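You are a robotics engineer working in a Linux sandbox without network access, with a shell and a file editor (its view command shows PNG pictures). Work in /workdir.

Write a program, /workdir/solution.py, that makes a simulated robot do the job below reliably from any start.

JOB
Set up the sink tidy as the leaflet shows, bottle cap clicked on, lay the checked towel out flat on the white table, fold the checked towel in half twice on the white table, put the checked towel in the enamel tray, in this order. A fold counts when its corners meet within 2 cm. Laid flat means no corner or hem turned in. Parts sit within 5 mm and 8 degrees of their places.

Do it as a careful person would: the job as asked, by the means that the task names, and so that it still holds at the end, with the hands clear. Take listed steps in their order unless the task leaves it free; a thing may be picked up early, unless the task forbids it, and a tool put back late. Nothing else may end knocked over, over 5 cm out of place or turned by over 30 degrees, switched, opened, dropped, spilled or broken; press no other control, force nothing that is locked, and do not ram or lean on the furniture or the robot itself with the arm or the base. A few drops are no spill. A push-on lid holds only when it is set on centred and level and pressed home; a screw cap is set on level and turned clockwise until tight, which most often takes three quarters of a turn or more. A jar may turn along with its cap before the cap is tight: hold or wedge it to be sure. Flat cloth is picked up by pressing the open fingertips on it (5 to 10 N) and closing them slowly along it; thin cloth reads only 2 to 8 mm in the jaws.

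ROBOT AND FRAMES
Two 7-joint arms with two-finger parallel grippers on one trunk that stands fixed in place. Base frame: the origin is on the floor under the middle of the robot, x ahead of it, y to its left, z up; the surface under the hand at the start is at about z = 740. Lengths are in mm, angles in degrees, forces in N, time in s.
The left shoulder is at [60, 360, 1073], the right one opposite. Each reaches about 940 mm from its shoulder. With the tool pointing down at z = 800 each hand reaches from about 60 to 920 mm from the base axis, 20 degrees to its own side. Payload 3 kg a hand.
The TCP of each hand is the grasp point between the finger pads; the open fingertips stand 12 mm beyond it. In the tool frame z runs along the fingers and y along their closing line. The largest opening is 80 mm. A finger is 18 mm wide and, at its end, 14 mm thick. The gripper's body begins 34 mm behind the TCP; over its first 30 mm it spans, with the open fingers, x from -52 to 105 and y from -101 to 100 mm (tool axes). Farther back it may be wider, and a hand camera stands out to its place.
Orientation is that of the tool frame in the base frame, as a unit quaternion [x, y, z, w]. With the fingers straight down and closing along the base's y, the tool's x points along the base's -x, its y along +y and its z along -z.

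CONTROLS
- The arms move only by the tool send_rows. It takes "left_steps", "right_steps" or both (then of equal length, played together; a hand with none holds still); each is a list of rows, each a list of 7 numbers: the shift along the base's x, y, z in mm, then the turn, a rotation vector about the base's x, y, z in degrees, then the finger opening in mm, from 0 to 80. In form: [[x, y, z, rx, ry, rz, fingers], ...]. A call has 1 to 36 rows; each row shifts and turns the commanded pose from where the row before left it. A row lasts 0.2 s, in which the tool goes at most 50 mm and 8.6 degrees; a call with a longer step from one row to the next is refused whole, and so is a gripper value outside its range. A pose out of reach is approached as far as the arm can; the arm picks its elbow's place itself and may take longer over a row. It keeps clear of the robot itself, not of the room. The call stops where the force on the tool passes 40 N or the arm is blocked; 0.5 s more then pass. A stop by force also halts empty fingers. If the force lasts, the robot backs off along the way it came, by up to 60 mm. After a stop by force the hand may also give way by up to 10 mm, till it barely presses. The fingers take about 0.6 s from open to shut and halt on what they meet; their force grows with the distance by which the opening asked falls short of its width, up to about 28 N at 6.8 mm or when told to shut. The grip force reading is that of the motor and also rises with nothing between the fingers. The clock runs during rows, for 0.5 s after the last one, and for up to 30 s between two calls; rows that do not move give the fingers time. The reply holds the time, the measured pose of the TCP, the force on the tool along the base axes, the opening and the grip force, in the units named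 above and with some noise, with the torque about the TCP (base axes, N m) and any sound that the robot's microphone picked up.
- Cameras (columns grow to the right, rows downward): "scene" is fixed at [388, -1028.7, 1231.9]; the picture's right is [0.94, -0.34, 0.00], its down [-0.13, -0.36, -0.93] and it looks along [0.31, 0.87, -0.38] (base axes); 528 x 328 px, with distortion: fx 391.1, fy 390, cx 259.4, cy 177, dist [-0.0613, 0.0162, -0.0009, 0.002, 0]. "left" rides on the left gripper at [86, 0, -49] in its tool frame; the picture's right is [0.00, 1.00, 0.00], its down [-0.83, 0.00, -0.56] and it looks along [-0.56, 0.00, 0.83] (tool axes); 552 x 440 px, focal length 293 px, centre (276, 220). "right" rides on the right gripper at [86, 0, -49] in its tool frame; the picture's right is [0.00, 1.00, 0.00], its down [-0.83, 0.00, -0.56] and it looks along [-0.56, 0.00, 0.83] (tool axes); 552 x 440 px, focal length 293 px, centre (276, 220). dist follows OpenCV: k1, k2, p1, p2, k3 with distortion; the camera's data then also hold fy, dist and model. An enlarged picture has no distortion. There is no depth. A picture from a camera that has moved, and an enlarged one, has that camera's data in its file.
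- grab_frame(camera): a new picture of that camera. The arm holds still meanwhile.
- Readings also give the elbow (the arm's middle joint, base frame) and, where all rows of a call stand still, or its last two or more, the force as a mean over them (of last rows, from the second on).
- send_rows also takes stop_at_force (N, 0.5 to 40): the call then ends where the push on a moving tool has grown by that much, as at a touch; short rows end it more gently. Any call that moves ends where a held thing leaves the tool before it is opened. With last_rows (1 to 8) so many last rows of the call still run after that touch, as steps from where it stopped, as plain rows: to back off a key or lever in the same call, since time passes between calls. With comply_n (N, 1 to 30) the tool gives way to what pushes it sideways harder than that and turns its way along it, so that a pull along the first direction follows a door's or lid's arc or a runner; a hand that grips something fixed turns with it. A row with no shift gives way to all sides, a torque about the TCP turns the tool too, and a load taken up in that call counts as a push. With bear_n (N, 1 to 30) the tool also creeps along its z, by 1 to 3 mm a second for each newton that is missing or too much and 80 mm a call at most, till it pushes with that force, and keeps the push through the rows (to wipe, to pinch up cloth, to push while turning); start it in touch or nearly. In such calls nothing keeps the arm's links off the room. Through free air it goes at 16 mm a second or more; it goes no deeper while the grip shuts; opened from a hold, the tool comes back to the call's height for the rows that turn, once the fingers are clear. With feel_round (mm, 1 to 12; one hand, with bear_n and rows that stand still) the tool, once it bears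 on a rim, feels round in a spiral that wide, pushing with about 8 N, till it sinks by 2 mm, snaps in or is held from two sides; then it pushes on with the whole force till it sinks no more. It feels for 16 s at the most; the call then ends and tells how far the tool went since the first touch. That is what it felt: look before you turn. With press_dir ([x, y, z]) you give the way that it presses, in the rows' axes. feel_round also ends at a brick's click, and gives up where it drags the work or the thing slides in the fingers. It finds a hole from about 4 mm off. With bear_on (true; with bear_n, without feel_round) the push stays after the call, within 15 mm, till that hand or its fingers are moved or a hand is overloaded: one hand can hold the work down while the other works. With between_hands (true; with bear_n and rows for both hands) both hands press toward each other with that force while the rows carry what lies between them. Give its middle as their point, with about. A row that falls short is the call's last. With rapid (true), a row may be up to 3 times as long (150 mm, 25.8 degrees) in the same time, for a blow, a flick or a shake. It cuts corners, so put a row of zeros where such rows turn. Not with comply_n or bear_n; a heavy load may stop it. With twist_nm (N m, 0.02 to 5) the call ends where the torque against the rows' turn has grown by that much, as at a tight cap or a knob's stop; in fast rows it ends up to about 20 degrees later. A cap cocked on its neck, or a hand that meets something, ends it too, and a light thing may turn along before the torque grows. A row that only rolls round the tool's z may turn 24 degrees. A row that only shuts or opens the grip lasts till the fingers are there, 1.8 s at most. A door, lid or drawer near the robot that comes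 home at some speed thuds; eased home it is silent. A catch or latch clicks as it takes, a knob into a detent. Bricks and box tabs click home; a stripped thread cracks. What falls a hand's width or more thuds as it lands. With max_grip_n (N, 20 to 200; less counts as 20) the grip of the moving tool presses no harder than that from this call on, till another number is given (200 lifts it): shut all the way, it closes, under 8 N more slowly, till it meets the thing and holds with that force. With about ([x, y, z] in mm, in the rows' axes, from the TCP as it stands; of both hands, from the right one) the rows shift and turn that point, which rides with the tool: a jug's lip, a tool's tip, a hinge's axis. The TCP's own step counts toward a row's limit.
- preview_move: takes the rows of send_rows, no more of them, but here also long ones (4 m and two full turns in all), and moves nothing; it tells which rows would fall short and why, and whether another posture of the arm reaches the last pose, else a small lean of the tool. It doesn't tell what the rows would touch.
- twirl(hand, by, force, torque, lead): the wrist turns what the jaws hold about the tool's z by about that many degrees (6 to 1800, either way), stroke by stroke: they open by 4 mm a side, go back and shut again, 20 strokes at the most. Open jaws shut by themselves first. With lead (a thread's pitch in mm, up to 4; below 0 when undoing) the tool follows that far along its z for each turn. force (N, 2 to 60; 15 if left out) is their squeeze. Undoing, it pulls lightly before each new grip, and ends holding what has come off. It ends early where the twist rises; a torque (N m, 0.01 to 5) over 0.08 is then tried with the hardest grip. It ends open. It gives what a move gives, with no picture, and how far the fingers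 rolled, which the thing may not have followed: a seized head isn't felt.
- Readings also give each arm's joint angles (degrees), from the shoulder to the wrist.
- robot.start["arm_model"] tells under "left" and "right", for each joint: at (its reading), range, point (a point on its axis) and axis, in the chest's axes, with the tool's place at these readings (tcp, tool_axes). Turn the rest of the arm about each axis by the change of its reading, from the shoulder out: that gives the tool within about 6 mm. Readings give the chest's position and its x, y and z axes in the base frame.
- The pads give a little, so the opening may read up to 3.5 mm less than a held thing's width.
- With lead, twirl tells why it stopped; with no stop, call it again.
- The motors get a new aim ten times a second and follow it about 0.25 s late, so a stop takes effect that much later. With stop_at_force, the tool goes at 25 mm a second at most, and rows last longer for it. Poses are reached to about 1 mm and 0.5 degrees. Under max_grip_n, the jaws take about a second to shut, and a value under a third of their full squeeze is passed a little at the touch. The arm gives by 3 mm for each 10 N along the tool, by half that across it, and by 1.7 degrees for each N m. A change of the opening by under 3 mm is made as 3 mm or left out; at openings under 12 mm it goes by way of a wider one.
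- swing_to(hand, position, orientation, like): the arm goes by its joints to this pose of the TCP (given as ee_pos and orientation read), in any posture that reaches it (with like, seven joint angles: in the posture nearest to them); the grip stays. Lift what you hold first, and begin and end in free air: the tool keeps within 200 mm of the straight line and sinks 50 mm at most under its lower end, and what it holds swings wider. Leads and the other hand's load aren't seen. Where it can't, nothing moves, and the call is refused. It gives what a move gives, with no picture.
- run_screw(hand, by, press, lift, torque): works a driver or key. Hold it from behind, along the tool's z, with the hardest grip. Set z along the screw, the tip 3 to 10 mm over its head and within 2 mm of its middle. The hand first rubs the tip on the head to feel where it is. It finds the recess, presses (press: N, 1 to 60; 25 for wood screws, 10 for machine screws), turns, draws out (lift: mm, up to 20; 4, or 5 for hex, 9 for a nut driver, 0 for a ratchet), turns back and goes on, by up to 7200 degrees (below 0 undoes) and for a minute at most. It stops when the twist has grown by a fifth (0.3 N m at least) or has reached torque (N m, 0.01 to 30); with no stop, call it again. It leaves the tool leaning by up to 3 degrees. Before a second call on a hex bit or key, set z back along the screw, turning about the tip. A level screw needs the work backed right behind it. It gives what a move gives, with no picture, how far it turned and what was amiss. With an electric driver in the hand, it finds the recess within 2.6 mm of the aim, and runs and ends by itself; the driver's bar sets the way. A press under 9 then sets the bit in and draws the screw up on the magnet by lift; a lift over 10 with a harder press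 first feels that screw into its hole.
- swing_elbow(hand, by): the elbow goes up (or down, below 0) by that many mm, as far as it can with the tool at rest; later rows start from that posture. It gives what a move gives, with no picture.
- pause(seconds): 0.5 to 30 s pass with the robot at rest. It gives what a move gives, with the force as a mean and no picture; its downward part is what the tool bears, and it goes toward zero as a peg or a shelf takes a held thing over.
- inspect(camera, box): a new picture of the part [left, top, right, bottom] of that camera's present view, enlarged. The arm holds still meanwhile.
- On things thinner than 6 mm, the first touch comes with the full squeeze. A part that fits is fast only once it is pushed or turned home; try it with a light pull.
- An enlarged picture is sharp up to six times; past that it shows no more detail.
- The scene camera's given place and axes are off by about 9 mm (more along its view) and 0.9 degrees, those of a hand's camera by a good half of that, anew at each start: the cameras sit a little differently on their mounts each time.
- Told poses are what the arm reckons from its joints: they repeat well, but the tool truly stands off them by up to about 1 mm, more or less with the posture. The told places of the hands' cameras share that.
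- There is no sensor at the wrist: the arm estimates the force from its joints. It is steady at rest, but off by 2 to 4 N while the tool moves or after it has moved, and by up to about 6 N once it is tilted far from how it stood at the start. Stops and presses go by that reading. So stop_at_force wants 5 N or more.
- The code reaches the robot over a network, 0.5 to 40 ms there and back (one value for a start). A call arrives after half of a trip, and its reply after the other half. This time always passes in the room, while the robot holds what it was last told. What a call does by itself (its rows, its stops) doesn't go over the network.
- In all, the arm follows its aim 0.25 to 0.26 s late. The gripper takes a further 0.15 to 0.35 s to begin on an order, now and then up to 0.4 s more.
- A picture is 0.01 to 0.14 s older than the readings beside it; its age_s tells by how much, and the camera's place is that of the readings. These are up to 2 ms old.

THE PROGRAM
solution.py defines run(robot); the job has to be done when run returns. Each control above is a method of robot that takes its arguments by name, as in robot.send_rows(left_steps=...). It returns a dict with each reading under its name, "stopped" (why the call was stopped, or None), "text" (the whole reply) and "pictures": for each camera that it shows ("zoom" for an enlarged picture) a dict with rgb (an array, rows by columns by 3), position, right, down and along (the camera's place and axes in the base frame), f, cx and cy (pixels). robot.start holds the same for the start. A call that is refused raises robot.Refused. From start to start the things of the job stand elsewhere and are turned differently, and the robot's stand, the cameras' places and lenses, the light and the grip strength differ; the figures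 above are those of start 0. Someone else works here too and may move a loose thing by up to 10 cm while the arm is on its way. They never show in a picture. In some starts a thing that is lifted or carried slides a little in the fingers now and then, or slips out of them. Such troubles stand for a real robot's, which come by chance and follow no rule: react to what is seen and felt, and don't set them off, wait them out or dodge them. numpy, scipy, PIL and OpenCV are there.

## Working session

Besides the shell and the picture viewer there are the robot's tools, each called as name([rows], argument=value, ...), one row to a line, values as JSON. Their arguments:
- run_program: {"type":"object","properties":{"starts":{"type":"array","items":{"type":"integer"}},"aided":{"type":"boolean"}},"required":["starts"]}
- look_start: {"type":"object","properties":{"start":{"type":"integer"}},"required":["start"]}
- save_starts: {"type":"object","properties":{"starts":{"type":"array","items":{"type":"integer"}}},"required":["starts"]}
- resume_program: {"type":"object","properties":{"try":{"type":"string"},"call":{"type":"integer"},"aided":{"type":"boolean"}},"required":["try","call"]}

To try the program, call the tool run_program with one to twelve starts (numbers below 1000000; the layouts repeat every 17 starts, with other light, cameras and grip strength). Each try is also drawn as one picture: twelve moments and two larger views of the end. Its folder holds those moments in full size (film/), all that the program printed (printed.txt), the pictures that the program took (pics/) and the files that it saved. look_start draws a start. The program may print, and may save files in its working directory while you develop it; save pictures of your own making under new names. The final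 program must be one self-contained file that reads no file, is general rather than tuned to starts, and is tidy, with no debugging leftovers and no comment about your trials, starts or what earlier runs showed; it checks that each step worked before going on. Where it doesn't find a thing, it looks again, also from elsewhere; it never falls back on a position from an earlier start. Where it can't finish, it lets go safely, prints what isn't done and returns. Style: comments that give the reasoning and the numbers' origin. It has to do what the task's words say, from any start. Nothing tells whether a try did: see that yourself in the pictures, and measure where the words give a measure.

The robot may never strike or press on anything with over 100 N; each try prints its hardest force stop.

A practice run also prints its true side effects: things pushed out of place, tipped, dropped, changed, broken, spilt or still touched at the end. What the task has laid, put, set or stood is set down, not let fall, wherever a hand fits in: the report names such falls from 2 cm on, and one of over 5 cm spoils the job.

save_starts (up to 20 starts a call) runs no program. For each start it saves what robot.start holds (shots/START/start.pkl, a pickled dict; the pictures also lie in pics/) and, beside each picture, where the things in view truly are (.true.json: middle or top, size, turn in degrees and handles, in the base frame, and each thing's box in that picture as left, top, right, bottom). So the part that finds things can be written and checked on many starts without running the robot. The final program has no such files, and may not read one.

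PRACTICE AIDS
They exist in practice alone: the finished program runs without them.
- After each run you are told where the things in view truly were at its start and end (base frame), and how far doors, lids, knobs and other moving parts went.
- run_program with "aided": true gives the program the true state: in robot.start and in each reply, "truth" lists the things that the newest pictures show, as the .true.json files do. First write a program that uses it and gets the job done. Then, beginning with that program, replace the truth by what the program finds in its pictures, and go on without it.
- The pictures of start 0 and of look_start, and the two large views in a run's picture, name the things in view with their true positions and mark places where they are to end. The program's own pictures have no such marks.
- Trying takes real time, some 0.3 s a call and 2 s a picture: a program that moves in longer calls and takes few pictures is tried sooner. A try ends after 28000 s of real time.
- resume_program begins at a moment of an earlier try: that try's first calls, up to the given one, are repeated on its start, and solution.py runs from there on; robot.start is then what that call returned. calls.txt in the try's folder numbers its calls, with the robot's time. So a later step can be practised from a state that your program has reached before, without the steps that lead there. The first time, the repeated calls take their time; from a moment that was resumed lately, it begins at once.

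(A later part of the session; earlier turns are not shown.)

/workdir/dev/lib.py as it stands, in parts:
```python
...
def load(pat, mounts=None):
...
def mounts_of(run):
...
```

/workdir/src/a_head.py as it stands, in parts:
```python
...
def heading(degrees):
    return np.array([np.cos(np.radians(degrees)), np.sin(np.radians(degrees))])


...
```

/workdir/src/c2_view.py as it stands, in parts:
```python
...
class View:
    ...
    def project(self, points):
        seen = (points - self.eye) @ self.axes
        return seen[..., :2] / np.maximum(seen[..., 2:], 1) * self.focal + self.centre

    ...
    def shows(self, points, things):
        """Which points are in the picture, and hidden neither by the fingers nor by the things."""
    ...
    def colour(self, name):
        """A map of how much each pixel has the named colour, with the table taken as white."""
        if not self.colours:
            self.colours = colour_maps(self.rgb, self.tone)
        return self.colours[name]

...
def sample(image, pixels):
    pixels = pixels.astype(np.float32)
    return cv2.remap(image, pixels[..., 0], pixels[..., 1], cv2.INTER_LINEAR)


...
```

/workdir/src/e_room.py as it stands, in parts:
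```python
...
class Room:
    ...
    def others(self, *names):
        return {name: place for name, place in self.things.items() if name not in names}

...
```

```bash
cd /workdir && cat src/g_towel.py; cat dev/u4.py dev/u3.py | head -80
```

```text
SIDES = (('left', 1), ('right', -1))
TOWEL_DEPTH, TOWEL_WIDTH = 354, 515


class Slip(GiveUp):
    """The cloth was not caught, or left the fingers."""


def pair(middle, z, half, turn, step):
    """A leg that puts the hands on either side of a point, with their cameras outward."""
    out = half * heading(turn)
    return {'left': leaned('left', pose(middle + out, z, turn - 180)),
            'right': leaned('right', pose(middle - out, z, turn)), 'step': step}


def stacked(layers):
    """The height of the TCP at which the fingertips first touch so many layers of the cloth."""
    return TABLE + 12.6 + 1.1 * layers


class Towel:
    """The work on the towel. It is spread with its long sides along the table's front edge, about a line y."""

    def __init__(self, room):
        self.room, self.rig = room, room.rig
        self.near = room.front + 25
        self.hem = max(room.front + 40, 380)  # after the first fold; nearer than 380 the arms meet
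        self.line = self.clear_line()
        self.cloth = None

    def clear_line(self):
        """The rightmost line at which the hands, at the towel's right end, stay clear of the tidy and the leaflet."""
        for line in range(80, 400, 10):
            poses = [leaned('right', pose((x, line - 245), 765, 90)) for x in self.near + np.linspace(30, 335, 13)]
            poses += [pose((self.hem + 84, line - 255), 762, 90, -15), pose((self.hem + 84, line - 215), 770, 0)]
            if clearance(poses, hand_points(60), self.room.others('tray')).min() > 20:
                break
        return line

    def overview(self, middle, size=(TOWEL_DEPTH, TOWEL_WIDTH), layers=1, tag=''):
        """Looks at the towel from above, and again at a wider field if a part of it was out of the picture."""
        self.rig.grip.update(left=80.0, right=80.0)
        low, high = middle - np.divide(size, 2), middle + np.divide(size, 2)
        for _ in range(3):
            goal = overlook('left', grid(*zip(low, high), [TABLE]), -180)
            self.room.travel({'right': self.room.park['right'], 'left': goal})
            self.cloth = Cloth(self.room.look('left', tag), 2 * layers)
            report(self, tag)  #D
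            if not self.cloth.area:
                low, high = low - 60, high + 60
            elif self.cloth.whole:
                break
            else:
                low, high = self.cloth.outline.min(axis=0) - 35, self.cloth.outline.max(axis=0) + 35
        if not self.cloth.area:
            raise GiveUp('the towel is not to be seen')
        return self.cloth

    def hover(self, spots, opening, **waiting):
        self.rig.grip.update({hand: float(opening) for hand in spots})
        goals = {hand: leaned(hand, at_height(at, 880)) for hand, at in spots.items()}
        if not self.room.travel({**self.room.park, **waiting, **goals}):
            log('   HOVER missed')  #D

    def bear(self, spots, force, layers=1):
        """Lowers the fingertips onto the cloth and presses. The arm gives 1 mm for each 3.3 N and stands within 1 mm
        of where it is told, so the force reading, which is no better, only decides on the last 2 mm."""
        rig = self.rig
        above = lambda z, step: {**{hand: at_height(at, z) for hand, at in spots.items()}, 'step': step}
        rig.move(above(815, 45), above(785, 15), above(stacked(layers) + 12, 8))
        zero = {hand: rig.force(hand)[2] for hand in spots}
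        first = stacked(layers) - force / 3.3 + 0.6
        if rig.move(above(stacked(layers) + 2, 5), above(first, 2)):
            rig.move(above(first + 1, 2))
        felt = [[round(float(rig.force(h)[2] - zero[h]), 1) for h in spots]]  #D
        for _ in range(3):
            weak = [hand for hand in spots if rig.force(hand)[2] - zero[hand] < 0.75 * force]
            if weak:
                rig.shift(weak, (0, 0, -1.1))
                felt.append([round(float(rig.force(h)[2] - zero[h]), 1) for h in spots])  #D
        log('   bear', force, felt, [round(float(rig.aim[h][2]), 1) for h in spots])  #D

    def rise(self, hands, first=(0, 0, 0)):
        rig = self.rig
        rig.move(rig.shifted(hands, first, 8), rig.shifted(hands, np.add(first, (0, 0, 30)), 15),
                 rig.shifted(hands, np.add(first, (0, 0, 130))))

    def holds(self, hands):
        return all(self.rig.width(hand) > 0.9 for hand in hands)

    def carry(self, *legs, **options):
        if self.rig.move(*legs, **options) or not self.holds([hand for hand in HANDS if hand in legs[0]]):
            raise Slip('the towel left the fingers')

    def pinch(self, spots, opening, force):
        """Both hands pinch up an edge. One that comes up empty tries again a little farther in."""
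        rig = self.rig
        self.hover(spots, opening)
        for attempt in range(3):
            self.bear(spots, force + 2 * attempt)
            rig.jaws(list(spots), 0, max_grip_n=20)
            rig.shift(list(spots), (0, 0, 20), 10, max_grip_n=200)
            log('   held', [rig.width(h) for h in HANDS])  #D
            spots = {hand: at + np.r_[5 * unit(self.cloth.middle - at[:2]), 0, 0, 0, 0]
                     for hand, at in spots.items() if not self.holds([hand])}
            if not spots:
                return
            rig.jaws(list(spots), opening)
        raise Slip('the towel could not be pinched up')

    def drag(self, strokes, force=4.5):
        """Shut fingertips press on the cloth and slide it; strokes gives each hand's start, way and best yaw."""
        starts, ends = {}, {}
        for hand, (start, way, yaw) in strokes.items():
            def merit(turn):
                poses = np.array([leaned(hand, pose(xy, stacked(0), yaw + turn)) for xy in (start, start + way)])
                clear = clearance(poses, hand_points(0), self.room.things).min()
                return min(clear, 15) - abs(turn) / 30 - 99 * sum(not in_reach(hand, at) for at in poses)

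            yaw += max(range(-90, 91, 15), key=merit)
            poses = [leaned(hand, pose(xy, stacked(0), yaw)) for xy in (start, start + way)]
            lean = max(poses, key=lambda at: np.abs(at[4:]).sum())  # a lean that changed would change the push
            starts[hand], ends[hand] = (np.r_[at[:4], lean[4:]] for at in poses)
        self.hover(starts, 0)
        self.bear(starts, force)
        self.rig.move({**{hand: at_height(ends[hand], self.rig.aim[hand][2]) for hand in starts}, 'step': 12})
        self.rise(list(starts))

    def corner_spots(self, back=26):
        """Pinches on the short sides, so far back from the far corners, that close along those sides."""
        spots = {}
        for hand, side in SIDES:
            corner = self.cloth.corner(1, side)
            along = self.cloth.side_from(corner, -self.cloth.ahead)
            yaw = wrap(bearing(along) + side * 90, -side * 90)
            spots[hand] = pose(self.cloth.spot_along(corner + back * along, -heading(yaw), 40), stacked(0), yaw)
        return spots

    def draw_near(self):
        """Pulls the towel along its pleats until upright fingers reach its far corners, clear of the things."""
        cloth, spots = self.cloth, self.corner_spots()

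        def fits(way):
            moved = {hand: at - np.r_[way * cloth.ahead, 0, 0, 0, 0] for hand, at in spots.items()}
            return (all(in_reach(hand, at + np.r_[6, np.zeros(5)]) for hand, at in moved.items())
                    and clearance(list(moved.values()), hand_points(40), self.room.things).min() > 12)

        way = next((way for way in range(0, 200, 10) if fits(way)), 200)
        if not way:
            return
        way += 10
        hem = (cloth.corner(-1, 1) + cloth.corner(-1, -1)) / 2
        spot = hem + max(60, self.room.front + 25 + way - hem[0]) * cloth.ahead
        at = lambda xy, z, step: {'right': leaned('right', pose(xy, z, cloth.turn)), 'step': step}
        self.hover({'right': at(spot, 760, 0)['right']}, 70)
        self.rig.move(at(spot, 810, 45), at(spot, 761, 13))
        self.rig.jaws(['right'], 0, max_grip_n=20)
        self.rig.move(at(spot - way * cloth.ahead, 766, 15))
        self.rig.jaws(['right'], 60, max_grip_n=200)
        self.rise(['right'])
        self.overview(cloth.middle - way * cloth.ahead, cloth.size + 50, tag='nearer')

    def draw_out(self):
        """Pulls the far left corner sideways out of the pleats, so that a pinch there takes one layer only."""
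        cloth = self.cloth
        corner = cloth.corner(1, 1)
        if np.linalg.norm(corner - cloth.corner(1, -1)) < 280:
            way = 95 * heading(max(cloth.turn, 0) + 98)
            self.drag({'left': (corner - 12 * cloth.ahead - 6 * cloth.left, way, cloth.turn - 90)}, 5)
            self.overview(cloth.middle + way / 2, cloth.size + [50, 140], tag='drawn')

    def spread(self):
        """Lifts the towel by its far corners, pulls it taut, and draws it up over the table's front edge."""
        rig = self.rig
        spots = self.corner_spots()
        self.pinch(spots, 40, 7)
        half = max(170, np.linalg.norm(spots['left'][:2] - spots['right'][:2]) / 2 - 10)
        both = lambda x, z, step: pair(np.array([x, self.line]), z, half, 90, step)
        self.carry(rig.shifted(HANDS, (-20, 0, 50), 20), both(560, 1120, 30))
        half = max(210, half - 10)
        self.carry(both(560, 1120, 12), stop_at_force=10)
        pulls = []
        while half < 244 and not (pulls and pulls[-1] > min(pulls) + 2.2):
            half = min(half + 6, 244)
            self.carry(both(560, 1120, 6))
            pulls.append((rig.force('right')[1] - rig.force('left')[1]) / 2)
        log('   stretch', half, np.round(pulls, 1).tolist())  #D
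        half -= 3
        edge, end = self.room.front - 15, self.near + TOWEL_DEPTH - 21
        # The far hem hangs from the fingers; they come down backward, so that it trails and is not turned under.
        self.carry(both(edge, 1110, 25), both(edge, 1030, 20), both(end - 100, 835, 22), both(end + 5, 808, 15),
                   both(end - 20, 769, 8))
        rig.jaws(HANDS, 70, max_grip_n=20)
        self.rise(HANDS)
        self.overview(np.array([self.near + 190, self.line]), (390, 540), tag='spread')

    def smooth(self):
        """Slides the towel toward the robot until its near hem hangs over the edge, and back. What is turned under
        clings to the table and rolls out behind."""
        cloth = self.cloth
        way = min(cloth.corner(-1, side)[0] for _, side in SIDES) - self.room.front + 60
        self.drag({hand: (cloth.spot_along(cloth.corner(-1, side) + 85 * cloth.ahead, side * cloth.left, 20, 16),
                          -way * cloth.ahead + 5 * side * cloth.left, -side * 90) for hand, side in SIDES})
        cloth = self.overview(cloth.middle - [way - 30, 0], (330, 540), tag='hung')
        far = self.near + TOWEL_DEPTH
        self.drag({hand: (cloth.corner(1, side) - 13 * cloth.ahead - 14 * side * cloth.left,
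                          np.array([far - cloth.corner(1, side)[0], 8 * side]), 0) for hand, side in SIDES})
        self.overview(np.array([self.near + TOWEL_DEPTH / 2, cloth.middle[1]]), tag='smooth')

    def lies_flat(self):
        """A corner or hem that stays turned in shortens a side by 30 mm or more; a wrinkle hides whole checks."""
        cloth = self.cloth
        corners = np.array([cloth.corner(*signs) for signs in ((-1, -1), (1, -1), (1, 1), (-1, 1))])
        sides = np.linalg.norm(corners - np.roll(corners, -1, axis=0), axis=1)
        log('   flat?', sides.round().tolist(), len(cloth.squares), cloth.area)  #D
        return (np.abs(sides + 4 - [TOWEL_DEPTH, TOWEL_WIDTH] * 2).max() < 9 and len(cloth.squares) >= 88
                and cloth.area > 0.95 * TOWEL_DEPTH * TOWEL_WIDTH)

    def lay_flat(self):
        for _ in range(2):
            self.draw_near()
            self.draw_out()
            self.spread()
            for _ in range(2):
                self.smooth()
                if self.lies_flat():
                    return
        raise GiveUp('the towel does not lie flat')

    def fold_first(self):
        """Lifted by the middles of its short sides, the towel hangs in two equal halves. It is wiped over the table's
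        front edge, which presses them together, and laid down with the fold on the far side."""
        cloth, rig = self.cloth, self.rig
        ends = {hand: (cloth.corner(1, side) + cloth.corner(-1, side)) / 2 for hand, side in SIDES}
        across = unit(ends['left'] - ends['right'])
        ends = {hand: cloth.spot_along(ends[hand], side * across, 50) for hand, side in SIDES}
        middle, turn = (ends['left'] + ends['right']) / 2, bearing(across)
        half = np.linalg.norm(ends['left'] - middle)
        self.pinch({hand: pair(middle, stacked(0), half, turn, 0)[hand] for hand in HANDS}, 50, 9)
        both = lambda x, z, step: pair(np.array([x, self.line]), z, half, 90, step)
        front = self.room.front
        self.carry(pair(middle, 830, half, turn, 15), pair(middle, 950, half, turn, 20), both(front - 25, 950, 20))
        self.carry(both(front - 25, 880, 15), both(front + 80, 850, 15), both(self.hem + 115, 790, 15),
                   both(self.hem + 155, 768, 8), both(self.hem + 155, 763, 4))
        rig.jaws(HANDS, 24)
        self.rise(HANDS, (18, 0, 4))
        self.overview(np.array([self.hem + 88, self.line]), (200, 530), 2, tag='fold1')

    def strip(self):
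        """Of the folded towel: the middle of its right end, the directions away and to the left, and its length."""
        cloth = self.cloth
        hems = [cloth.corner(-1, side) for side in (-1, 1)]
        left = unit(hems[1] - hems[0])
        ahead = np.array([left[1], -left[0]])
        ends = [hem + 84 * ahead for hem in hems]
        ends = [end + cloth.edge(end, side * left) * side * left for end, side in zip(ends, (-1, 1))]
        return ends[0], ahead, left, (ends[1] - ends[0]) @ left

    def fold_second(self):
        """The left hand carries the strip's left end over to the right one. The inner finger pins both layers while
        the outer one gathers them. How much that takes in varies, so the strip is first drawn taut: what its right
        end then lags behind the hand is slack that the pinch has missed."""
        rig, room = self.rig, self.room
        start, ahead, left, length = self.strip()
        log('   strip', start, round(bearing(ahead), 1), length)  #D
        flap, draw, lane = 50, 36, -8

        def at(s, z, step, aside=lane):
            return {'left': leaned('left', pose(start + s * left + aside * ahead, z, bearing(ahead))), 'step': step}

        def right_end():
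            cloth = Cloth(room.look('right', 'end'), 4)
            return np.array([np.mean([cloth.edge(start + 15 * left + a * ahead, -left) for a in (-50, -25, 0, 25, 50)]),
                             np.mean([cloth.edge(start + s * left - 88 * ahead, -ahead) for s in (55, 65, 75)])])

        spot = {'left': at(length - flap / 2 + 4, stacked(0), 0)['left'] - np.r_[np.zeros(5), 2]}
        watch = viewpoint('right', np.r_[start + 30 * left, TABLE], 330, bearing(left), (0, 12, -12), room.things)
        self.hover(spot, flap + 8, right=watch)
        before = right_end()
        self.bear(spot, 10)
        rig.jaws_one_sided('left', 0, -left, 6)
        w = [rig.width('left')]; T(self, 'shut')  #D
        first = length - flap + draw
        self.carry(at(length - flap + 4, 766, 7), at(first, 766, 8))
        moved, aside = before - right_end()
        w.append(rig.width('left'))  #D
        room.travel({'right': room.park['right']})
        last = moved + flap - (draw - moved) + V['more']
        # The fold rolls along under a hand that is this high; lower, it drags the strip, higher, it leaves slack.
        top = V['plateau']
        way = [(first - 4, 0.3 * top, 15), (first - 0.2 * top, 0.7 * top, 20), (first - 0.6 * top, top, 24),
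               (last + 150, top, 24), (last + 20, 32, 20), (last, 16, 10)]
        self.carry(*[at(s, 752 + up, step, lane + (aside + V['aside']) * (first - s) / (first - last)) for s, up, step in way])
        T(self, 'placed'); w.append(rig.width('left'))  #D
        rig.jaws_one_sided('left', 30, left, 10)
        rig.shift(['left'], (0, 0, 130), 30)
        T(self, 'opened'); rel(self, f"\nh{top} {w} slack {draw - moved:.0f} aside {aside:.0f} opened")  #D
        start = start + moved * left + aside * ahead
        self.stroke(start, ahead, left)
        self.overview(start + 128 * left, (230, 320), 4, tag='fold2')
        return start, ahead, left

    def stroke(self, start, ahead, left):
        """The gathered end may be left lying backward. While the left hand pins the fold, the right one brushes it
        over with fingers just above the cloth, and then wipes toward the corners."""
        rig = self.rig

        def over(s, aside, z, step):  # tipped outward, the hands can come within 138 mm of each other
            return {'right': pose(start + s * left + aside * ahead, z, bearing(left), -15 * np.clip(s / 100, 0, 1)),
                    'step': step}

        pin = {'left': pose(start + 232 * left, stacked(0), bearing(left) - 180, -15)}
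        self.hover({**pin, 'right': over(20, 0, 0, 0)['right']}, 70)
        self.bear(pin, 10, 4)
        for first, last, z in ((0, 0, 760), (20, 35, 760), (-20, -35, 760), (5, -35, 757.5)):
            rig.move(over(100, first, 795, 30), over(100, first, 766, 15), over(100, first, z, 5),
                     over(0, last, z, 10), over(-8, last, 800, 15))
            T(self, 'stroked', 'right'); rel(self, '')  #D
        self.rise(HANDS)

    def slide_tray(self, *places):
        """The left hand takes the tray by the middle of its leading long rim and draws it through the places, that
        rim a little raised so that it cannot catch in the gap between the tables."""
        rig, tray = self.rig, self.room.things['tray']
        side = 0 if (places[-1] - tray)[:2] @ heading(tray[3]) > 0 else 180
        halfway = (tray + places[-1]) / 2
        turn = wrap(halfway[3] + 90, middle_yaw('left', halfway), 180) - halfway[3]

        def grip(place, z, step):
            return {'left': leaned('left', pose(place[:2] + 116 * heading(place[3] + side), z, place[3] + turn)),
                    'step': step}

        self.hover({'left': grip(tray, 767, 0)['left']}, 24)
        rig.move(grip(tray, 800, 45), grip(tray, 767, 17))
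        rig.jaws(['left'], 0, max_grip_n=200)
        log('   rim', rig.width('left'))  #D
        rig.move(grip(tray, 772, 5), *[grip(place, 772, 22) for place in places], grip(places[-1], 767, 5))
        rig.jaws(['left'], 24)
        rig.shift(['left'], (0, 0, 130))
        self.room.things['tray'] = places[-1].copy()
        tray_truth(self)  #D

    def make_room(self):
        tray = self.room.things['tray']
        right = to_base(tray, grid([-116, 116], [-158, 158], [0]))[:, 1].min()
        if right < self.line + 290:
            self.slide_tray(tray + np.r_[0, self.line + 295 - right, 0, 0, 0, 0])

    def load(self, start, ahead, left):
        """Lifted high, the layers would fan apart. So the tray is brought alongside, and the towel is taken by its
        last fold and drawn in low over the rim."""
        rig, cloth = self.rig, self.cloth
        length = 250 + cloth.edge(start + 250 * left, left)
        beside = lambda gap: np.r_[start + (length + gap + 158) * left, TABLE, bearing(ahead), 0, 0]
        self.slide_tray(beside(90), beside(V['gap']))
        tray = self.room.things['tray']
        at = lambda xy, z, step: {'left': leaned('left', pose(xy, z, bearing(ahead))), 'step': step}
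        inner, opening = V['tube']
        hold = start + (length - inner) * left
        spot = {'left': at(hold + opening / 2 * left, stacked(0), 0)['left'] - np.r_[np.zeros(5), 2]}
        self.hover(spot, opening)
        self.bear(spot, 8, 2)
        rig.jaws_one_sided('left', 0, -left, 6)
        T(self, 'tube')  #D
        end = tray[:2] + (length / 2 - inner + 20) * left
        self.carry(at(hold + 5 * left, 790, 10), at(hold + 25 * left, V['high'], 10), at(end - 60 * left, V['high'], 16),
                   at(end, 776, 10))
        T(self, 'dragged')  #D
        rig.jaws(['left'], 30)
        self.rise(['left'], (*(12 * left), 4))
        self.overview(tray[:2], (270, 360), 5, tag='loaded')
def run(robot):
    room, s = begin(robot); k = ORDER.index(s)
    V.update(plateau=140, more=1, high=806, gap=55, aside=-1, tube=(28, 40)); log(V)
    try:
        towel = Towel(room); home = room.things['tray'].copy(); log('line', towel.line, 'front', room.front)
        towel.make_room()
        towel.overview(np.array(TRUTH['checked towel']['corners']).mean(0)[:2], (420, 330), tag='pleated')
        towel.lay_flat()
        towel.fold_first()
        s = towel.fold_second()
        towel.load(*s)
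    except GiveUp as e: print('GAVE UP', e)
ORDER = [0, 2, 3, 4, 5, 6, 9, 10, 11, 12, 13, 16]
def fold2(self):
    rig = self.rig; start, ahead, left, length = self.strip(); flap = V['flap']; opening = flap + 8
    log('   strip', start, round(bearing(ahead), 1), length)
    at = lambda s, z, step, aside=0, r=0: {'left': leaned('left', pose(start + s * left + aside * ahead, z, bearing(ahead), 0, r)), 'step': step}
    spot = {'left': at(length - flap + opening / 2, 752, 0, V['lane'], -2)['left']}
    self.hover(spot, opening); self.bear(spot, 10, 1); rig.jaws_one_sided('left', 0, -left, 6); w = [rig.width('left')]; T(self, 'shut')
    radius = (length - 2 * flap + V['more']) / 2
    self.carry(*[at(length - flap - radius * (1 - np.cos(k)), 752 + 16 * k / np.pi + 0.92 * radius * np.sin(k), 24, V['lane'] + V['aside'] * k / np.pi) for k in np.linspace(0, np.pi, 25)[1:]])
    T(self, 'placed'); w.append(rig.width('left'))
    rig.jaws_one_sided('left', 30, left, 10)
    if V['sweep']: rig.move(at(flap - 19, 763, 5, V['lane']), at(-25, 763, 10, V['lane']))
    rig.shift(['left'], (0, 0, 130), 30); T(self, 'opened'); rel(self, f"\n{flap} {V['lane']} sw{V['sweep']} m{V['method']} {w} opened")
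    if V['method'] == 1:
        pin = {'left': pose(start + 232 * left, stacked(0), bearing(left) - 180, -15)}
        over = lambda s, z, step, a=0: {'right': pose(start + s * left + a * ahead, z, bearing(left), -15 * np.clip(s / 100, 0, 1)), 'step': step}
        self.hover({**pin, 'right': over(20, 0, 0)['right']}, 70); self.bear(pin, 7, 4)
        for a, b in ((0, 0), (-20, -35), (20, 35)):
            rig.move(over(90, 795, 30, a), over(90, V['low'], 12, a), over(-5, V['low'], 10, b), over(-10, 800, 15, b))
            T(self, 'stroked', 'right'); rel(self, '')
        self.rise(HANDS)
    else:
        for j, a in enumerate((0, -55, 50)):
            spot = {'left': pose(start + (flap + 42) * left + a * ahead, 752, bearing(ahead), 0, -1.5)}
            if j: rig.grip['left'] = 0.0; rig.move({'left': at_height(spot['left'], 815)})
            else: self.hover(spot, 0)
            self.bear(spot, 5, 4); rig.jaws_one_sided('left', 80, left, 10); rig.shift(['left'], (0, 0, 50), 20); T(self, 'stroked'); rel(self, '')
        rig.shift(['left'], (0, 0, 80))
    self.overview(start + 128 * left, (230, 320), 4, tag='fold2')
    return start, ahead, left
def rel(self, tag):
    t = np.array(TRUTH['checked towel']['own_corners']); print(tag, (t - t[1])[2:].astype(int).tolist(), end=' ')
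def begin(robot):
    room = Room(robot); rig = room.rig; truth(rig); far = []
    for l, r in ((pose((560, 360), 1150, 0, 20), pose((520, -340), 1150, 0, 20)), (pose((660, 300), 1130, 0, 12), pose((680, -340), 1130, 0, 12))):
        rig.move({'left': l, 'right': r}); room.look('right', 'survey'); far.append(room.look('left', 'survey'))
    room.things = {k: v.copy() for k, v in W.items()}; room.front = TRUTH['white table']['top'][0] - 365
    rig.move({'right': room.park['right']})
    views = orbit(room, 'left', W['tray'][:3] + [0, 0, 26], 330, 3, 'tray_orbit', spread=120)
    fit('tray', W['tray'], views + far, room.others('tray'), (0, 1, 3), (16, 9, 4, 2.5, 2, 2), room.mount['left']); log('mount', room.mount['left'].round(2))
    return room, TIDYX.index(int(W['tidy'][0]))
def run(robot):
    room, s = begin(robot); k = ORDER.index(s)
    V.update(flap=(50, 40)[k % 2], sweep=k // 2 % 2, method=1 + k // 6, lane=-8, low=760, high=(812, 800)[k // 3 % 2], gap=55, aside=-4, tube=(46, 56)); log(V)
    try:
        towel = Towel(room); home = room.things['tray'].copy(); log('line', towel.line, 'front', room.front)
        towel.make_room()
        towel.overview(np.array(TRUTH['checked towel']['corners']).mean(0)[:2], (420, 330), tag='pleated')
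        towel.draw_near(); towel.draw_out(); towel.spread(); towel.smooth(); print(towel.lies_flat(), end=' ')
        towel.fold_first()
        towel.load(*fold2(towel))
    except GiveUp as e: print('GAVE UP', e)
ORDER = [1, 2, 3, 4, 6, 7, 8, 9, 12, 13, 15, 16]
```

```bash
cd /workdir && grep -h "sponge" runs/01[79]_*/log.txt runs/01[79]_*/printed.txt 2>/dev/null | grep -i "grip\|lift\|over\|w=" | cut -c1-200 | head -50; grep -n "sponge" runs/019_start*/solution.py | grep -v "'sponge': \[" | head -12 | cut -c1-220; grep -h -A4 "sponge gripped" runs/052_start31/log.txt | cut -c1-200
```

```text
[41] sponge gripped: r p=[700.1, -322.9, 793.5] F=[0.3, -0.9, 0.6] w=19.8
[41] sponge gripped: r p=[733.6, -298.6, 794.2] F=[0.4, 1.3, -0.4] w=19.8
[38] sponge gripped: r p=[534.1, -272.9, 794.4] F=[2.0, 2.4, 2.0] w=19.5
[39] sponge gripped: r p=[655.5, -252.3, 794.6] F=[-0.1, 0.1, 0.7] w=19.6
[39] sponge gripped: r p=[776.4, -280.6, 794.3] F=[-1.4, 0.9, -1.7] w=20.3
[40] sponge gripped: r p=[713.4, -126.3, 795.6] F=[1.5, -0.2, 4.0] w=20.0
   TILT sponge 9 sponge_over
[40] sponge gripped: r p=[803.7, -208.1, 794.2] F=[-0.5, 0.1, 0.5] w=19.2
[39] sponge gripped: r p=[618.2, -237.5, 793.5] F=[1.0, 0.4, 0.0] w=19.8
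[39] sponge gripped: r p=[573.9, -192.3, 794.7] F=[-1.4, -2.0, 1.9] w=19.8
   TILT sponge 9 sponge_over
[38] sponge gripped: r p=[534.5, -273.0, 793.7] F=[1.2, 0.3, 0.2] w=19.5
[43] sponge gripped: r p=[648.4, -459.1, 794.5] F=[-0.4, -0.4, 1.4] w=18.9
[42] sponge gripped: r p=[568.2, -133.1, 793.6] F=[-0.7, -0.4, 1.4] w=19.4
[39] sponge gripped: r p=[754.0, -210.1, 794.2] F=[1.4, -2.0, -0.1] w=14.8
[42] sponge gripped: r p=[447.1, -419.1, 793.8] F=[-1.2, -0.5, -0.6] w=19.9
[38] sponge gripped: r p=[579.6, -150.0, 794.0] F=[0.6, -0.1, -0.3] w=18.4
[40] sponge gripped: r p=[673.6, -426.2, 793.3] F=[-1.1, 0.1, 1.5] w=19.7
[39] sponge gripped: r p=[448.4, -502.2, 793.7] F=[-1.2, 0.6, 1.1] w=19.7
[40] sponge gripped: r p=[711.3, -382.8, 794.2] F=[0.5, 2.0, 0.4] w=19.9
runs/019_start1/solution.py:164:BLOCKS = {'tidy': (156, 110, 32), 'sponge': (84, 22.4, 57.4), 'tray': (235, 320, 28)}
runs/019_start1/solution.py:522:NAMES = {'tidy': 'sink tidy', 'sponge': 'dish sponge', 'cup': 'brush cup', 'brush': 'pot brush', 'bottle': 'soap bottle', 'cap': 'bottle cap', 'tray': 'enamel tray', 'leaflet': 'sink tidy 
runs/019_start1/solution.py:537:SEAT = {'sponge': (0, 36, 6), 'cup': (-39, -16, 6), 'brush': (-39, -16, 10), 'bottle': (39, -16, 6), 'cap': (39, -16, 106)}
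runs/019_start1/solution.py:538:GRIP = {'sponge': (54, 45, 36), 'cup': (62, 76, 64), 'brush': (90, 56, 44), 'bottle': (112, 48, 40), 'cap': (16, 54, 44)}
runs/019_start1/solution.py:539:ENTRY = {'sponge': 32, 'cup': 32, 'brush': 72, 'bottle': 32, 'cap': 120}
runs/019_start1/solution.py:546:    flat = name == 'sponge'
runs/019_start1/solution.py:596:        rig.jaws([h], [19 if name == 'sponge' else 0]); say(rig, name + ' gripped', [h]); see(rig, h, name + '_shut')
runs/019_start11/solution.py:164:BLOCKS = {'tidy': (156, 110, 32), 'sponge': (84, 22.4, 57.4), 'tray': (235, 320, 28)}
runs/019_start11/solution.py:522:NAMES = {'tidy': 'sink tidy', 'sponge': 'dish sponge', 'cup': 'brush cup', 'brush': 'pot brush', 'bottle': 'soap bottle', 'cap': 'bottle cap', 'tray': 'enamel tray', 'leaflet': 'sink tidy
runs/019_start11/solution.py:537:SEAT = {'sponge': (0, 36, 6), 'cup': (-39, -16, 6), 'brush': (-39, -16, 10), 'bottle': (39, -16, 6), 'cap': (39, -16, 106)}
runs/019_start11/solution.py:538:GRIP = {'sponge': (54, 45, 36), 'cup': (62, 76, 64), 'brush': (90, 56, 44), 'bottle': (112, 48, 40), 'cap': (16, 54, 44)}
runs/019_start11/solution.py:539:ENTRY = {'sponge': 32, 'cup': 32, 'brush': 72, 'bottle': 32, 'cap': 120}
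[59] sponge gripped: r p=[657.0, -252.7, 794.4] F=[-0.9, -1.0, 0.2] w=15.6
   STOP stopped in row 4 (right hand): the held thing left the tool; the commanded pose is now the [[650.0, -278.0, 815.0, 2.0, 0.0, -0.0]]
   STOP stopped in row 1 (right hand): the held thing left the tool; the commanded pose is now the [[651.0, -278.0, 815.0, 3.0, 0.0, -0.0]]
[65] carried: r p=[615.3, -425.8, 841.7] F=[-1.1, 0.3, -0.3] w=16.0
   held [-0.7, 0.3, -1.5] 0.97 0.47 true [-0.6, 1.6, -2.0] 0
```

```bash
cd /workdir && cat > dev/w1.py <<'E'
exec(open('/workdir/dev/lib.py').read())
def log(*a): pass
for run in sorted(glob.glob('/workdir/runs/052_*')):
    V=load(run+'/*_label.pkl',mounts_of(run))[:4]
    if not V: continue
    T={}; [T.update(v.T) for v in V]
    place=T['bottle']; others={k:T[k] for k in T if k!='bottle'}
    angles=np.arange(0,360,2); normals=np.c_[heading(angles).T,np.zeros(len(angles))]
    print(run,'true',place[3])
    for view in V:
        for height in (41,55,69):
            points=place[:3]+26.5*normals+[0,0,height]
            toward=view.eye-points; distance=np.linalg.norm(toward,axis=1)
            facing=np.maximum((toward*normals).sum(axis=1)/distance-0.15,0)*200/distance
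            green=sample(view.colour('green'),view.project(points)[None])[0]
            ok=(facing>0.1)&view.shows(points,{n:(a,2) for n,a in others.items()})
            k=np.roll(np.arange(180),-int(round((place[3]-90-90)/2)))[:90]
            print('   ',''.join(str(min(9,int(green[i]*10))) if ok[i] else '.' for i in k))
    if run[-2:]=='32': break
print('    '+' '*14+'|'+' '*61+'|')
E
python3 dev/w1.py
```

```text
/workdir/runs/052_start29 tray 4 err [-1.11 -0.18 -0.78] q 0.91 mount [-0.68 -5.34 -1.16 -0.44  0.13  0.1 ] 0.2
/workdir/runs/052_start29 tidy 4 err [-0.17  0.05 -1.08] q 0.98 mount [ 1.05  3.95 -9.88  0.21  0.2   0.09] 0.6
/workdir/runs/052_start29 true -16.0
    ..........................................................................................
    ..........................................................................................
    ..........................................................................................
    9999999999994000000000000000000000........................................................
    99999999999940000000000000000000000.......................................................
    9999999999999000000000000000000000000.....................................................
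    .................................0000000000000000000000000000000000000000000000...........
    ................................0000000000000000000000000000000000000000000000000.........
    ...............................000000000000000000000000000000000000000000000000111........
    ...............................................................................34556678889
    .............................................................................0124677899999
    ............................................................................00135779999999
/workdir/runs/052_start30 tray 4 err [ 0.9  -1.48  0.69] q 0.83 mount [ 3.11  0.86 -4.78  0.35 -0.07 -0.14] 0.2
/workdir/runs/052_start30 tidy 4 err [-0.53 -0.59 -0.38] q 0.94 mount [-2.64  0.34  7.32 -0.5  -0.09 -0.  ] 0.6
/workdir/runs/052_start30 true 108.0
    ...........................................................................038999999999999
    ..........................................................................0027999999999999
    ........................................................................000048999999999999
    ..........................................................................................
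    ..........................................................................................
    ..........................................................................................
    99999999999981000000000000000000..........................................................
    9999999999999100000000000000000000........................................................
    99999999999994000000000000000000000.......................................................
/workdir/runs/052_start31 tray 4 err [-0.47 -0.6   0.28] q 0.96 mount [ 0.6  -2.31 -4.13 -0.02  0.1   0.05] 0.2
/workdir/runs/052_start31 tidy 4 err [ 1.53 -2.03 -0.52] q 0.42 mount [ 5.18 -1.8   7.02 -0.16  0.2   0.04] 0.8
/workdir/runs/052_start31 true -135.0
    99999999999940000232344656767666544.......................................................
    9999999999992000000000000000000000000.....................................................
    99999999999950000000000000000000000000....................................................
    ...................................0000000000000000000000000000000000000000002577.........
    .................................0000000000000000000000000000000000000000000017998........
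    ................................0000000000000000000003300000110000000000000001899999......
/workdir/runs/052_start32 tray 4 err [-0.5  -1.17 -0.44] q 0.97 mount [-2.76 -0.37  7.18  0.01  0.1   0.13] 0.2
/workdir/runs/052_start32 tidy 4 err [-0.35  0.42 -0.4 ] q 0.99 mount [ 1.2  -0.27  0.06 -0.22  0.2   0.12] 0.5
/workdir/runs/052_start32 true -33.0
    ..........................................................................................
    ..........................................................................................
    ..........................................................................................
    9999999999993000000000000000000000000.....................................................
    99999999999940000000000000000000000000....................................................
    999999999999400000000000000000000000000...................................................
    ...................................00000000000000000000000000000000000000000000000........
    ..................................0000000000000000000000000000000000000000000000000.......
    ................................0000000000000000000000000000000000000000000000000000......
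    ..........................................................................................
    ..........................................................................................
    ..........................................................................................
                  |                                                             |
```

```bash
cd /workdir && grep -l "sponge" runs/0[01]*/printed.txt runs/0[012]*/log.txt 2>/dev/null | cut -d_ -f1 | sort | uniq -c; grep -h "sponge.*w=" runs/0[01][0-68]*/printed.txt runs/0[01][0-68]*/log.txt 2>/dev/null | cut -c1-170 | head -30; grep -h -A3 "sponge gripped.*w=14.8" runs/01[79]*/log.txt | cut -c1-200
```

```text
      1 runs/003
      1 runs/005
     12 runs/017
     14 runs/019
[35.1] dish sponge: right p=[767.5, -226.7, 792.1] F=[-0.2, -0.1, 0.2] w=14.9 g=23.4 
[39] sponge gripped: r p=[754.0, -210.1, 794.2] F=[1.4, -2.0, -0.1] w=14.8
[42] over: r p=[524.6, -225.4, 835.4] F=[1.5, -0.9, 0.0] w=19.3
   error [-222.    2.] 50 z -41.0
[48] in (want 800.0): r p=[303.4, -223.6, 800.0] F=[1.6, -1.5, 0.5] w=19.3
```

```bash
cd /workdir && ls runs | head -12; cat runs/003*/printed.txt | cut -c1-170 | head -30; grep -n "sponge" runs/003*/solution.py runs/005*/solution.py | head; grep -h -i -A6 "sponge" runs/005*/printed.txt | cut -c1-170 | head -20
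```

```text
002_start1
003_start0
004_start0
005_start3
006_start3
007_start3
008_start3
009_start3
010_start6
011_start6
012_start6
013_start10
<class 'list'> [{'name': 'sink tidy', 'centre': [501.0, -283.0, 756.0], 'size': [156.0, 110.0, 32.0], 'yaw': 154.0, 'tilt': 0, 'foot_top_z': [740.0, 772.0]}, {'name': 'di
time_s: 1.3
left_ee_pos: [482.7, 237.0, 993.2]
left_orientation: [-0.001, 1.0, 0.0, -0.001]
left_wrist_force: [-0.6, 1.0, -0.3]
left_torque: [-0.22, -0.03, 0.02]
left_grip_width: 80.2
left_grasp_force: 0.1
left_joint angles: [9.6, -12.3, 6.6, 144.8, 1.9, 47.5, 14.8]
left_elbow: [71.1, 349.1, 1398.9]
right_ee_pos: [599.4, -259.6, 1079.6]
right_orientation: [0.0, 0.976, 0.001, 0.216]
right_wrist_force: [1.6, -0.4, -2.8]
right_torque: [0.1, 0.0, -0.04]
right_grip_width: 80.2
right_grasp_force: 0.0
right_joint angles: [7.0, -9.9, 3.9, 137.1, -8.1, 28.4, 17.3]
right_elbow: [85.9, -351.0, 1398.0]
right joints allow a turn about the tool's z of: [110.0, -230.0]
chest position: [0.0, -0.0, 1073.1]
chest axes: [[1.0, -0.0001, -0.0002], [0.0001, 1.0, -0.0001], [0.0002, 0.0001, 1.0]]
dict_keys(['stopped', 'text', 'time_s', 'left_ee_pos', 'left_orientation', 'left_wrist_force', 'left_torque', 'left_grip_width', 'left_grasp_force', 'left_joint angles', 
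1.90 times; it has an f, cx and cy of its own {'position': array([ 500.6, -259.8, 1088. ]), 'right': array([-0.0012,  1.    ,  0.0014]), 'down': array([ 5.132e-01, -6.000
time_s: 3.5
left_ee_pos: [482.4, 237.0, 993.4]
left_orientation: [0.0, 1.0, 0.0, 0.0]
left_wrist_force: [-1.4, 0.3, 0.5]
left_torque: [-0.21, -0.08, 0.09]
left_grip_width: 80.2
left_grasp_force: 0.1
runs/005_start3/solution.py:120:    sy = (T['dish sponge']['yaw'] + 30) % 180 - 30
runs/005_start3/solution.py:121:    d = wrap(sy + a - T['dish sponge']['yaw']) - sy
runs/005_start3/solution.py:122:    part('dish sponge', (0, 36), 792, 45, sy, d, 32); leave(40)
[35.1] dish sponge: right p=[767.5, -226.7, 792.1] F=[-0.2, -0.1, 0.2] w=14.9 g=23.4 
{'name': 'dish sponge', 'centre': [771.0, -226.0, 897.0], 'size': [84.0, 23.0, 58.0], 'yaw': 130.0, 'tilt': 10, 'foot_top_z': [866.0, 928.0]}
[36.2] up: right p=[768.0, -228.0, 922.2] F=[1.5, -0.1, -1.3] w=13.0 g=22.9 
   err [-0.1  0.5  0.8] [ 0.15 -0.18  0.3 ]
   err [-0.1 -0.1  0. ] [-0.07  0.09 -0.18]
{'name': 'dish sponge', 'centre': [729.0, -526.0, 804.0], 'size': [84.0, 23.0, 58.0], 'yaw': -100.0, 'tilt': 3, 'foot_top_z': [774.0, 833.0]} [ 730.45307911 -528.2513344 
STOPPED stopped in row 10 (right hand): the force on the tool changed by as much as was asked; the commanded pose now lies on the row's line, as far along as the tool got
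[47.2] in: right p=[730.2, -528.8, 801.4] F=[0.7, -0.4, 0.9] w=12.8 g=23.0 stopped in row 10 (right hand): the force on the tool changed by as much as was asked; the comm
{'name': 'dish sponge', 'centre': [729.0, -527.0, 775.0], 'size': [84.0, 23.0, 58.0], 'yaw': -100.0, 'tilt': 3, 'foot_top_z': [746.0, 805.0]}
   err [-1.9 -0.6  0.3] [ 0.24  0.09 -0.6 ]
   err [ 0.1 -0.2  0.3] [ 0.11 -0.01  0.55]
   err [ 0.  -0.2  0.2] [-0.47 -0.07 -0.13]
   err [-0.3  0.2  0.1] [ 0.1  -0.12 -0.02]
   err [0.  0.5 0. ] [ 0.12  0.1  -0.02]
   err [-0.1  0.5  0. ] [ 0.12  0.1  -0.02]
--
{'sink tidy': {'name': 'sink tidy', 'centre': [695.0, -522.0, 756.0], 'size': [156.0, 110.0, 32.0], 'yaw': -100.0, 'tilt': 0, 'foot_top_z': [740.0, 772.0]}, 'dish sponge'
[135.5] tray: left p=[685.1, 260.6, 763.3] F=[1.5, 0.2, -0.6] w=2.9 g=23.1 
[138.1] tray: left p=[685.4, 409.3, 763.5] F=[1.9, -0.2, -0.4] w=2.9 g=23.4 
{'sink tidy': {'name': 'sink tidy', 'centre': [695.0, -522.0, 756.0], 'size': [156.0, 110.0, 32.0], 'yaw': -100.0, 'tilt': 0, 'foot_top_z': [740.0, 772.0]}, 'dish sponge'
```

```bash
cd /workdir && grep -c HEARD runs/052_start30/solution.py; grep -rhi "click\|heard\|sound\|microphone" runs/00[3-9]*/printed.txt runs/01*/log.txt runs/01*/printed.txt | cut -c1-300 | sort | uniq -c | sort -rn | head; grep -h "press" runs/019*/log.txt | cut -c1-220 | head -24; grep -n -i -B2 -A6 "'cap'" runs/019_start1/solution.py | sed -n '/press/,+6p' | head -30; grep -n "cap" runs/005_start3/printed.txt | cut -c1-300 | head
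```

```text
1
      9 heard: snap
[182] pressed: r p=[654.2, -311.3, 862.3] F=[-6.2, -0.4, 27.0] w=29.1
[178] pressed: r p=[540.7, -418.9, 861.7] F=[0.2, 0.1, 2.1] w=29.3
[174] pressed: r p=[571.6, -446.5, 862.4] F=[-0.8, 0.1, 4.5] w=28.5
[174] pressed: r p=[409.5, -430.8, 862.0] F=[2.9, 1.4, -1.0] w=29.1
[180] pressed: r p=[471.0, -461.8, 861.3] F=[-1.8, 1.3, 0.4] w=28.4
[186] pressed: r p=[687.0, -367.3, 862.0] F=[-7.0, -1.2, 21.6] w=28.3
[184] pressed: r p=[508.8, -172.5, 856.9] F=[0.1, -0.1, 16.3] w=29.5
[187] pressed: r p=[319.2, -500.8, 837.4] F=[0.2, -0.4, -1.1] w=0.0
[184] pressed: r p=[549.2, -330.7, 862.8] F=[-0.5, -0.5, 1.8] w=29.1
[173] pressed: r p=[529.0, -412.9, 861.8] F=[-2.6, -1.6, 1.7] w=28.4
[177] pressed: r p=[620.0, -463.2, 860.9] F=[-4.4, -0.5, 23.5] w=28.5
[180] pressed: r p=[650.6, -197.9, 862.0] F=[-7.1, -1.1, 25.2] w=28.6
607-            st = rig.shift([h], (0, 0, -14), 1.5, stop_at_force=28); say(rig, 'pressed', [h]); log(rig.state['text'][-300:])
608-        else:
609-            rig.go(h, B - [0, 0, 3, 0, 0, 0], 4, stop_at_force=8); say(rig, f'in (want {B[2]})', [h])
610-        see(rig, h, name + '_in')
611-        rig.jaws([h], [narrow]); rig.go(h, np.r_[rig.aim[h][:2], 945, rig.aim[h][3:]]); see(rig, h, name + '_done')
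72:{'sink tidy': {'name': 'sink tidy', 'centre': [695.0, -522.0, 756.0], 'size': [156.0, 110.0, 32.0], 'yaw': -100.0, 'tilt': 0, 'foot_top_z': [740.0, 772.0]}, 'dish sponge': {'name': 'dish sponge', 'centre': [729.0, -527.0, 775.0], 'size': [84.0, 23.0, 58.0], 'yaw': -100.0, 'tilt': 0, 'foot_top_z':
75:{'sink tidy': {'name': 'sink tidy', 'centre': [695.0, -522.0, 756.0], 'size': [156.0, 110.0, 32.0], 'yaw': -100.0, 'tilt': 0, 'foot_top_z': [740.0, 772.0]}, 'dish sponge': {'name': 'dish sponge', 'centre': [729.0, -527.0, 775.0], 'size': [84.0, 23.0, 58.0], 'yaw': -100.0, 'tilt': 0, 'foot_top_z':
```

```bash
cd /workdir && for d in runs/019_*; do echo $d $(grep -h "pressed" $d/log.txt | cut -c1-90) $(grep -h "heard" $d/log.txt); done; grep -h -B8 -A4 "heard" runs/019_start1/log.txt | cut -c1-200; grep -rh "heard" runs/*/log.txt runs/*/printed.txt | cut -c1-100 | sort | uniq -c
```

```text
runs/019_start1 [182] pressed: r p=[654.2, -311.3, 862.3] F=[-6.2, -0.4, 27.0] w=29.1 heard: snap
runs/019_start11 [178] pressed: r p=[540.7, -418.9, 861.7] F=[0.2, 0.1, 2.1] w=29.3
runs/019_start12 [174] pressed: r p=[571.6, -446.5, 862.4] F=[-0.8, 0.1, 4.5] w=28.5 heard: snap
runs/019_start13 [174] pressed: r p=[409.5, -430.8, 862.0] F=[2.9, 1.4, -1.0] w=29.1
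runs/019_start15 [180] pressed: r p=[471.0, -461.8, 861.3] F=[-1.8, 1.3, 0.4] w=28.4 heard: snap
runs/019_start16 [186] pressed: r p=[687.0, -367.3, 862.0] F=[-7.0, -1.2, 21.6] w=28.3 heard: snap
runs/019_start3 [184] pressed: r p=[508.8, -172.5, 856.9] F=[0.1, -0.1, 16.3] w=29.5 heard: snap
runs/019_start4 [187] pressed: r p=[319.2, -500.8, 837.4] F=[0.2, -0.4, -1.1] w=0.0
runs/019_start6 [184] pressed: r p=[549.2, -330.7, 862.8] F=[-0.5, -0.5, 1.8] w=29.1 heard: snap
runs/019_start7 [173] pressed: r p=[529.0, -412.9, 861.8] F=[-2.6, -1.6, 1.7] w=28.4 heard: snap
runs/019_start8 [177] pressed: r p=[620.0, -463.2, 860.9] F=[-4.4, -0.5, 23.5] w=28.5 heard: snap
runs/019_start9 [180] pressed: r p=[650.6, -197.9, 862.0] F=[-7.1, -1.1, 25.2] w=28.6 heard: snap
[179] touch: r p=[653.1, -311.4, 863.9] F=[-0.6, -0.4, 1.6] w=28.9
[182] pressed: r p=[654.2, -311.3, 862.3] F=[-6.2, -0.4, 27.0] w=29.1
: 43.1
right_joint angles: [27.8, 27.4, -23.4, 117.1, 17.2, 38.3, -20.8]
right_elbow: [263.2, -290.0, 1319.0]
right joints allow a turn about the tool's z of: [160.0, -230.0]
chest position: [-0.6, 0.2, 1073.0]
chest axes: [[1.0, 0.0, 0.0007], [0.0, 1.0, -0.0002], [-0.0007, 0.0002, 1.0]]
heard: snap
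   SEATED cap [-0.9, -0.3, -1.0] 0
   unwind left [-13.0, 17.0, -11.0, 92.0, 22.0, 81.0, 58.0] [24.0, 17.0, 0.0, 93.0, 0.0, 79.0, -63.0] [35.0, 44.0, -80.0, 89.0, 56.0, 99.0, 40.0] [0.2, -0.1, 0.2, 0.1, 0.1, -0.2]
   unwind left [21.0, 51.0, -64.0, 59.0, 38.0, 111.0, -18.0] [12.0, 36.0, 0.0, 61.0, 0.0, 103.0, 0.0] [-2.0, 36.0, -16.0, 61.0, 8.0, 103.0, -4.0] [-0.4, 0.1, 0.6, -0.1, -0.1, -0.2]
  calib [ 1.10053356  0.42274798  0.         -0.10806377  0.          0.        ] 1.0 [ 5.07359602  2.99372296 -8.2146271  -0.1721549   0.2703934   0.04058409]
      9 heard: snap
```

```bash
cd /workdir && grep -l "left the tool" runs/*/log.txt runs/*/printed.txt 2>/dev/null | tr '\n' ' '; echo; grep -H "GAVE UP" runs/04*/printed.txt runs/050*/printed.txt | sed 's/printed.txt.*GAVE/ GAVE/' ; ls -d runs/0[2-5]* | wc -l; python3 - <<'E'
import pickle,glob
s=pickle.load(open(sorted(glob.glob('/workdir/shots/*/start.pkl'))[0],'rb'))
for j in s['arm_model']['right']['joints'] if isinstance(s['arm_model']['right'],dict) and 'joints' in s['arm_model']['right'] else [s['arm_model']['right']]: print(j)
d=pickle.load(open('/workdir/runs/052_start38/031_find.pkl','rb')); print([t for t in d['truth'] if 'brush' in t['name']])
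E
```

```text
runs/017_start0/log.txt runs/019_start1/log.txt runs/019_start11/log.txt runs/019_start13/log.txt runs/019_start15/log.txt runs/019_start4/log.txt runs/019_start7/log.txt runs/019_start8/log.txt runs/019_start9/log.txt runs/021_start13/log.txt runs/021_start7/log.txt runs/025_start9/log.txt runs/026_start15/log.txt runs/032_start6/log.txt runs/038_start12/log.txt runs/045_start3/log.txt runs/048_start1/log.txt runs/049_start8/log.txt runs/050_start16/log.txt runs/052_start31/log.txt runs/052_start38/log.txt runs/012_start6/printed.txt runs/013_start9/printed.txt runs/014_start10/printed.txt runs/014_start13/printed.txt runs/014_start6/printed.txt runs/014_start9/printed.txt runs/015_start12/printed.txt runs/015_start13/printed.txt runs/015_start16/printed.txt runs/015_start5/printed.txt runs/015_start6/printed.txt 
runs/045_start0/ GAVE UP the towel left the fingers
runs/045_start1/ GAVE UP the towel left the fingers
runs/045_start10/ GAVE UP the towel could not be pinched up
runs/045_start11/ GAVE UP the towel left the fingers
runs/045_start13/ GAVE UP the towel left the fingers
runs/045_start15/ GAVE UP the towel left the fingers
runs/045_start16/ GAVE UP the towel left the fingers
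runs/045_start2/ GAVE UP the towel left the fingers
runs/045_start3/ GAVE UP the towel left the fingers
runs/045_start6/ GAVE UP the towel left the fingers
runs/045_start8/ GAVE UP the towel left the fingers
runs/045_start9/ GAVE UP the towel left the fingers
runs/046_start1/ GAVE UP the towel left the fingers
runs/046_start11/ GAVE UP the towel left the fingers
runs/046_start14/ GAVE UP the towel left the fingers
runs/046_start4/ GAVE UP the towel left the fingers
runs/046_start7/ GAVE UP the towel left the fingers
runs/046_start8/ GAVE UP the towel left the fingers
runs/046_start9/ GAVE UP the towel left the fingers
runs/048_start1/ GAVE UP the towel left the fingers
runs/049_start8/ GAVE UP the towel left the fingers
runs/050_start16/ GAVE UP the towel left the fingers
190
{'at': [8.37, 10.39, 4.68, 115.86, -1.03, 53.82, 13.53], 'range': [[-164.0, 164.0], [-99.0, 99.0], [-164.0, 164.0], [6.0, 174.0], [-164.0, 164.0], [-33.0, 179.0], [-209.0, 119.0]], 'point': [[60.0, -360.0, 0.0], [60.0, -360.0, 0.0], [116.4, -351.7, 310.8], [195.4, -333.3, 296.0], [544.3, -250.5, 135.7], [544.3, -250.5, 135.7], [629.8, -229.8, 28.7]], 'axis': [[0.0, 0.0, 1.0], [-0.1455, 0.9894, 0.0], [0.1784, 0.0262, 0.9836], [-0.2245, 0.9744, 0.0147], [0.7843, 0.1896, -0.5907], [-0.2349, 0.972, 0.0002], [-0.0005, 0.0001, -1.0]], 'slides': [False, False, False, False, False, False, False], 'tcp': [629.7, -229.8, -71.3], 'tool_axes': [[-1.0, -0.001, 0.0005], [-0.001, 1.0, 0.0001], [-0.0005, 0.0001, -1.0]]}
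[{'name': 'brush cup', 'centre': [552.0, -344.0, 779.0], 'size': [54.0, 54.0, 66.0], 'yaw': 50.0, 'tilt': 0, 'foot_top_z': [746.0, 812.0]}, {'name': 'pot brush', 'centre': [600.0, -462.0, 787.0], 'size': [42.0, 42.0, 101.0], 'yaw': 125.0, 'tilt': 48, 'foot_top_z': [732.0, 842.0]}]
```

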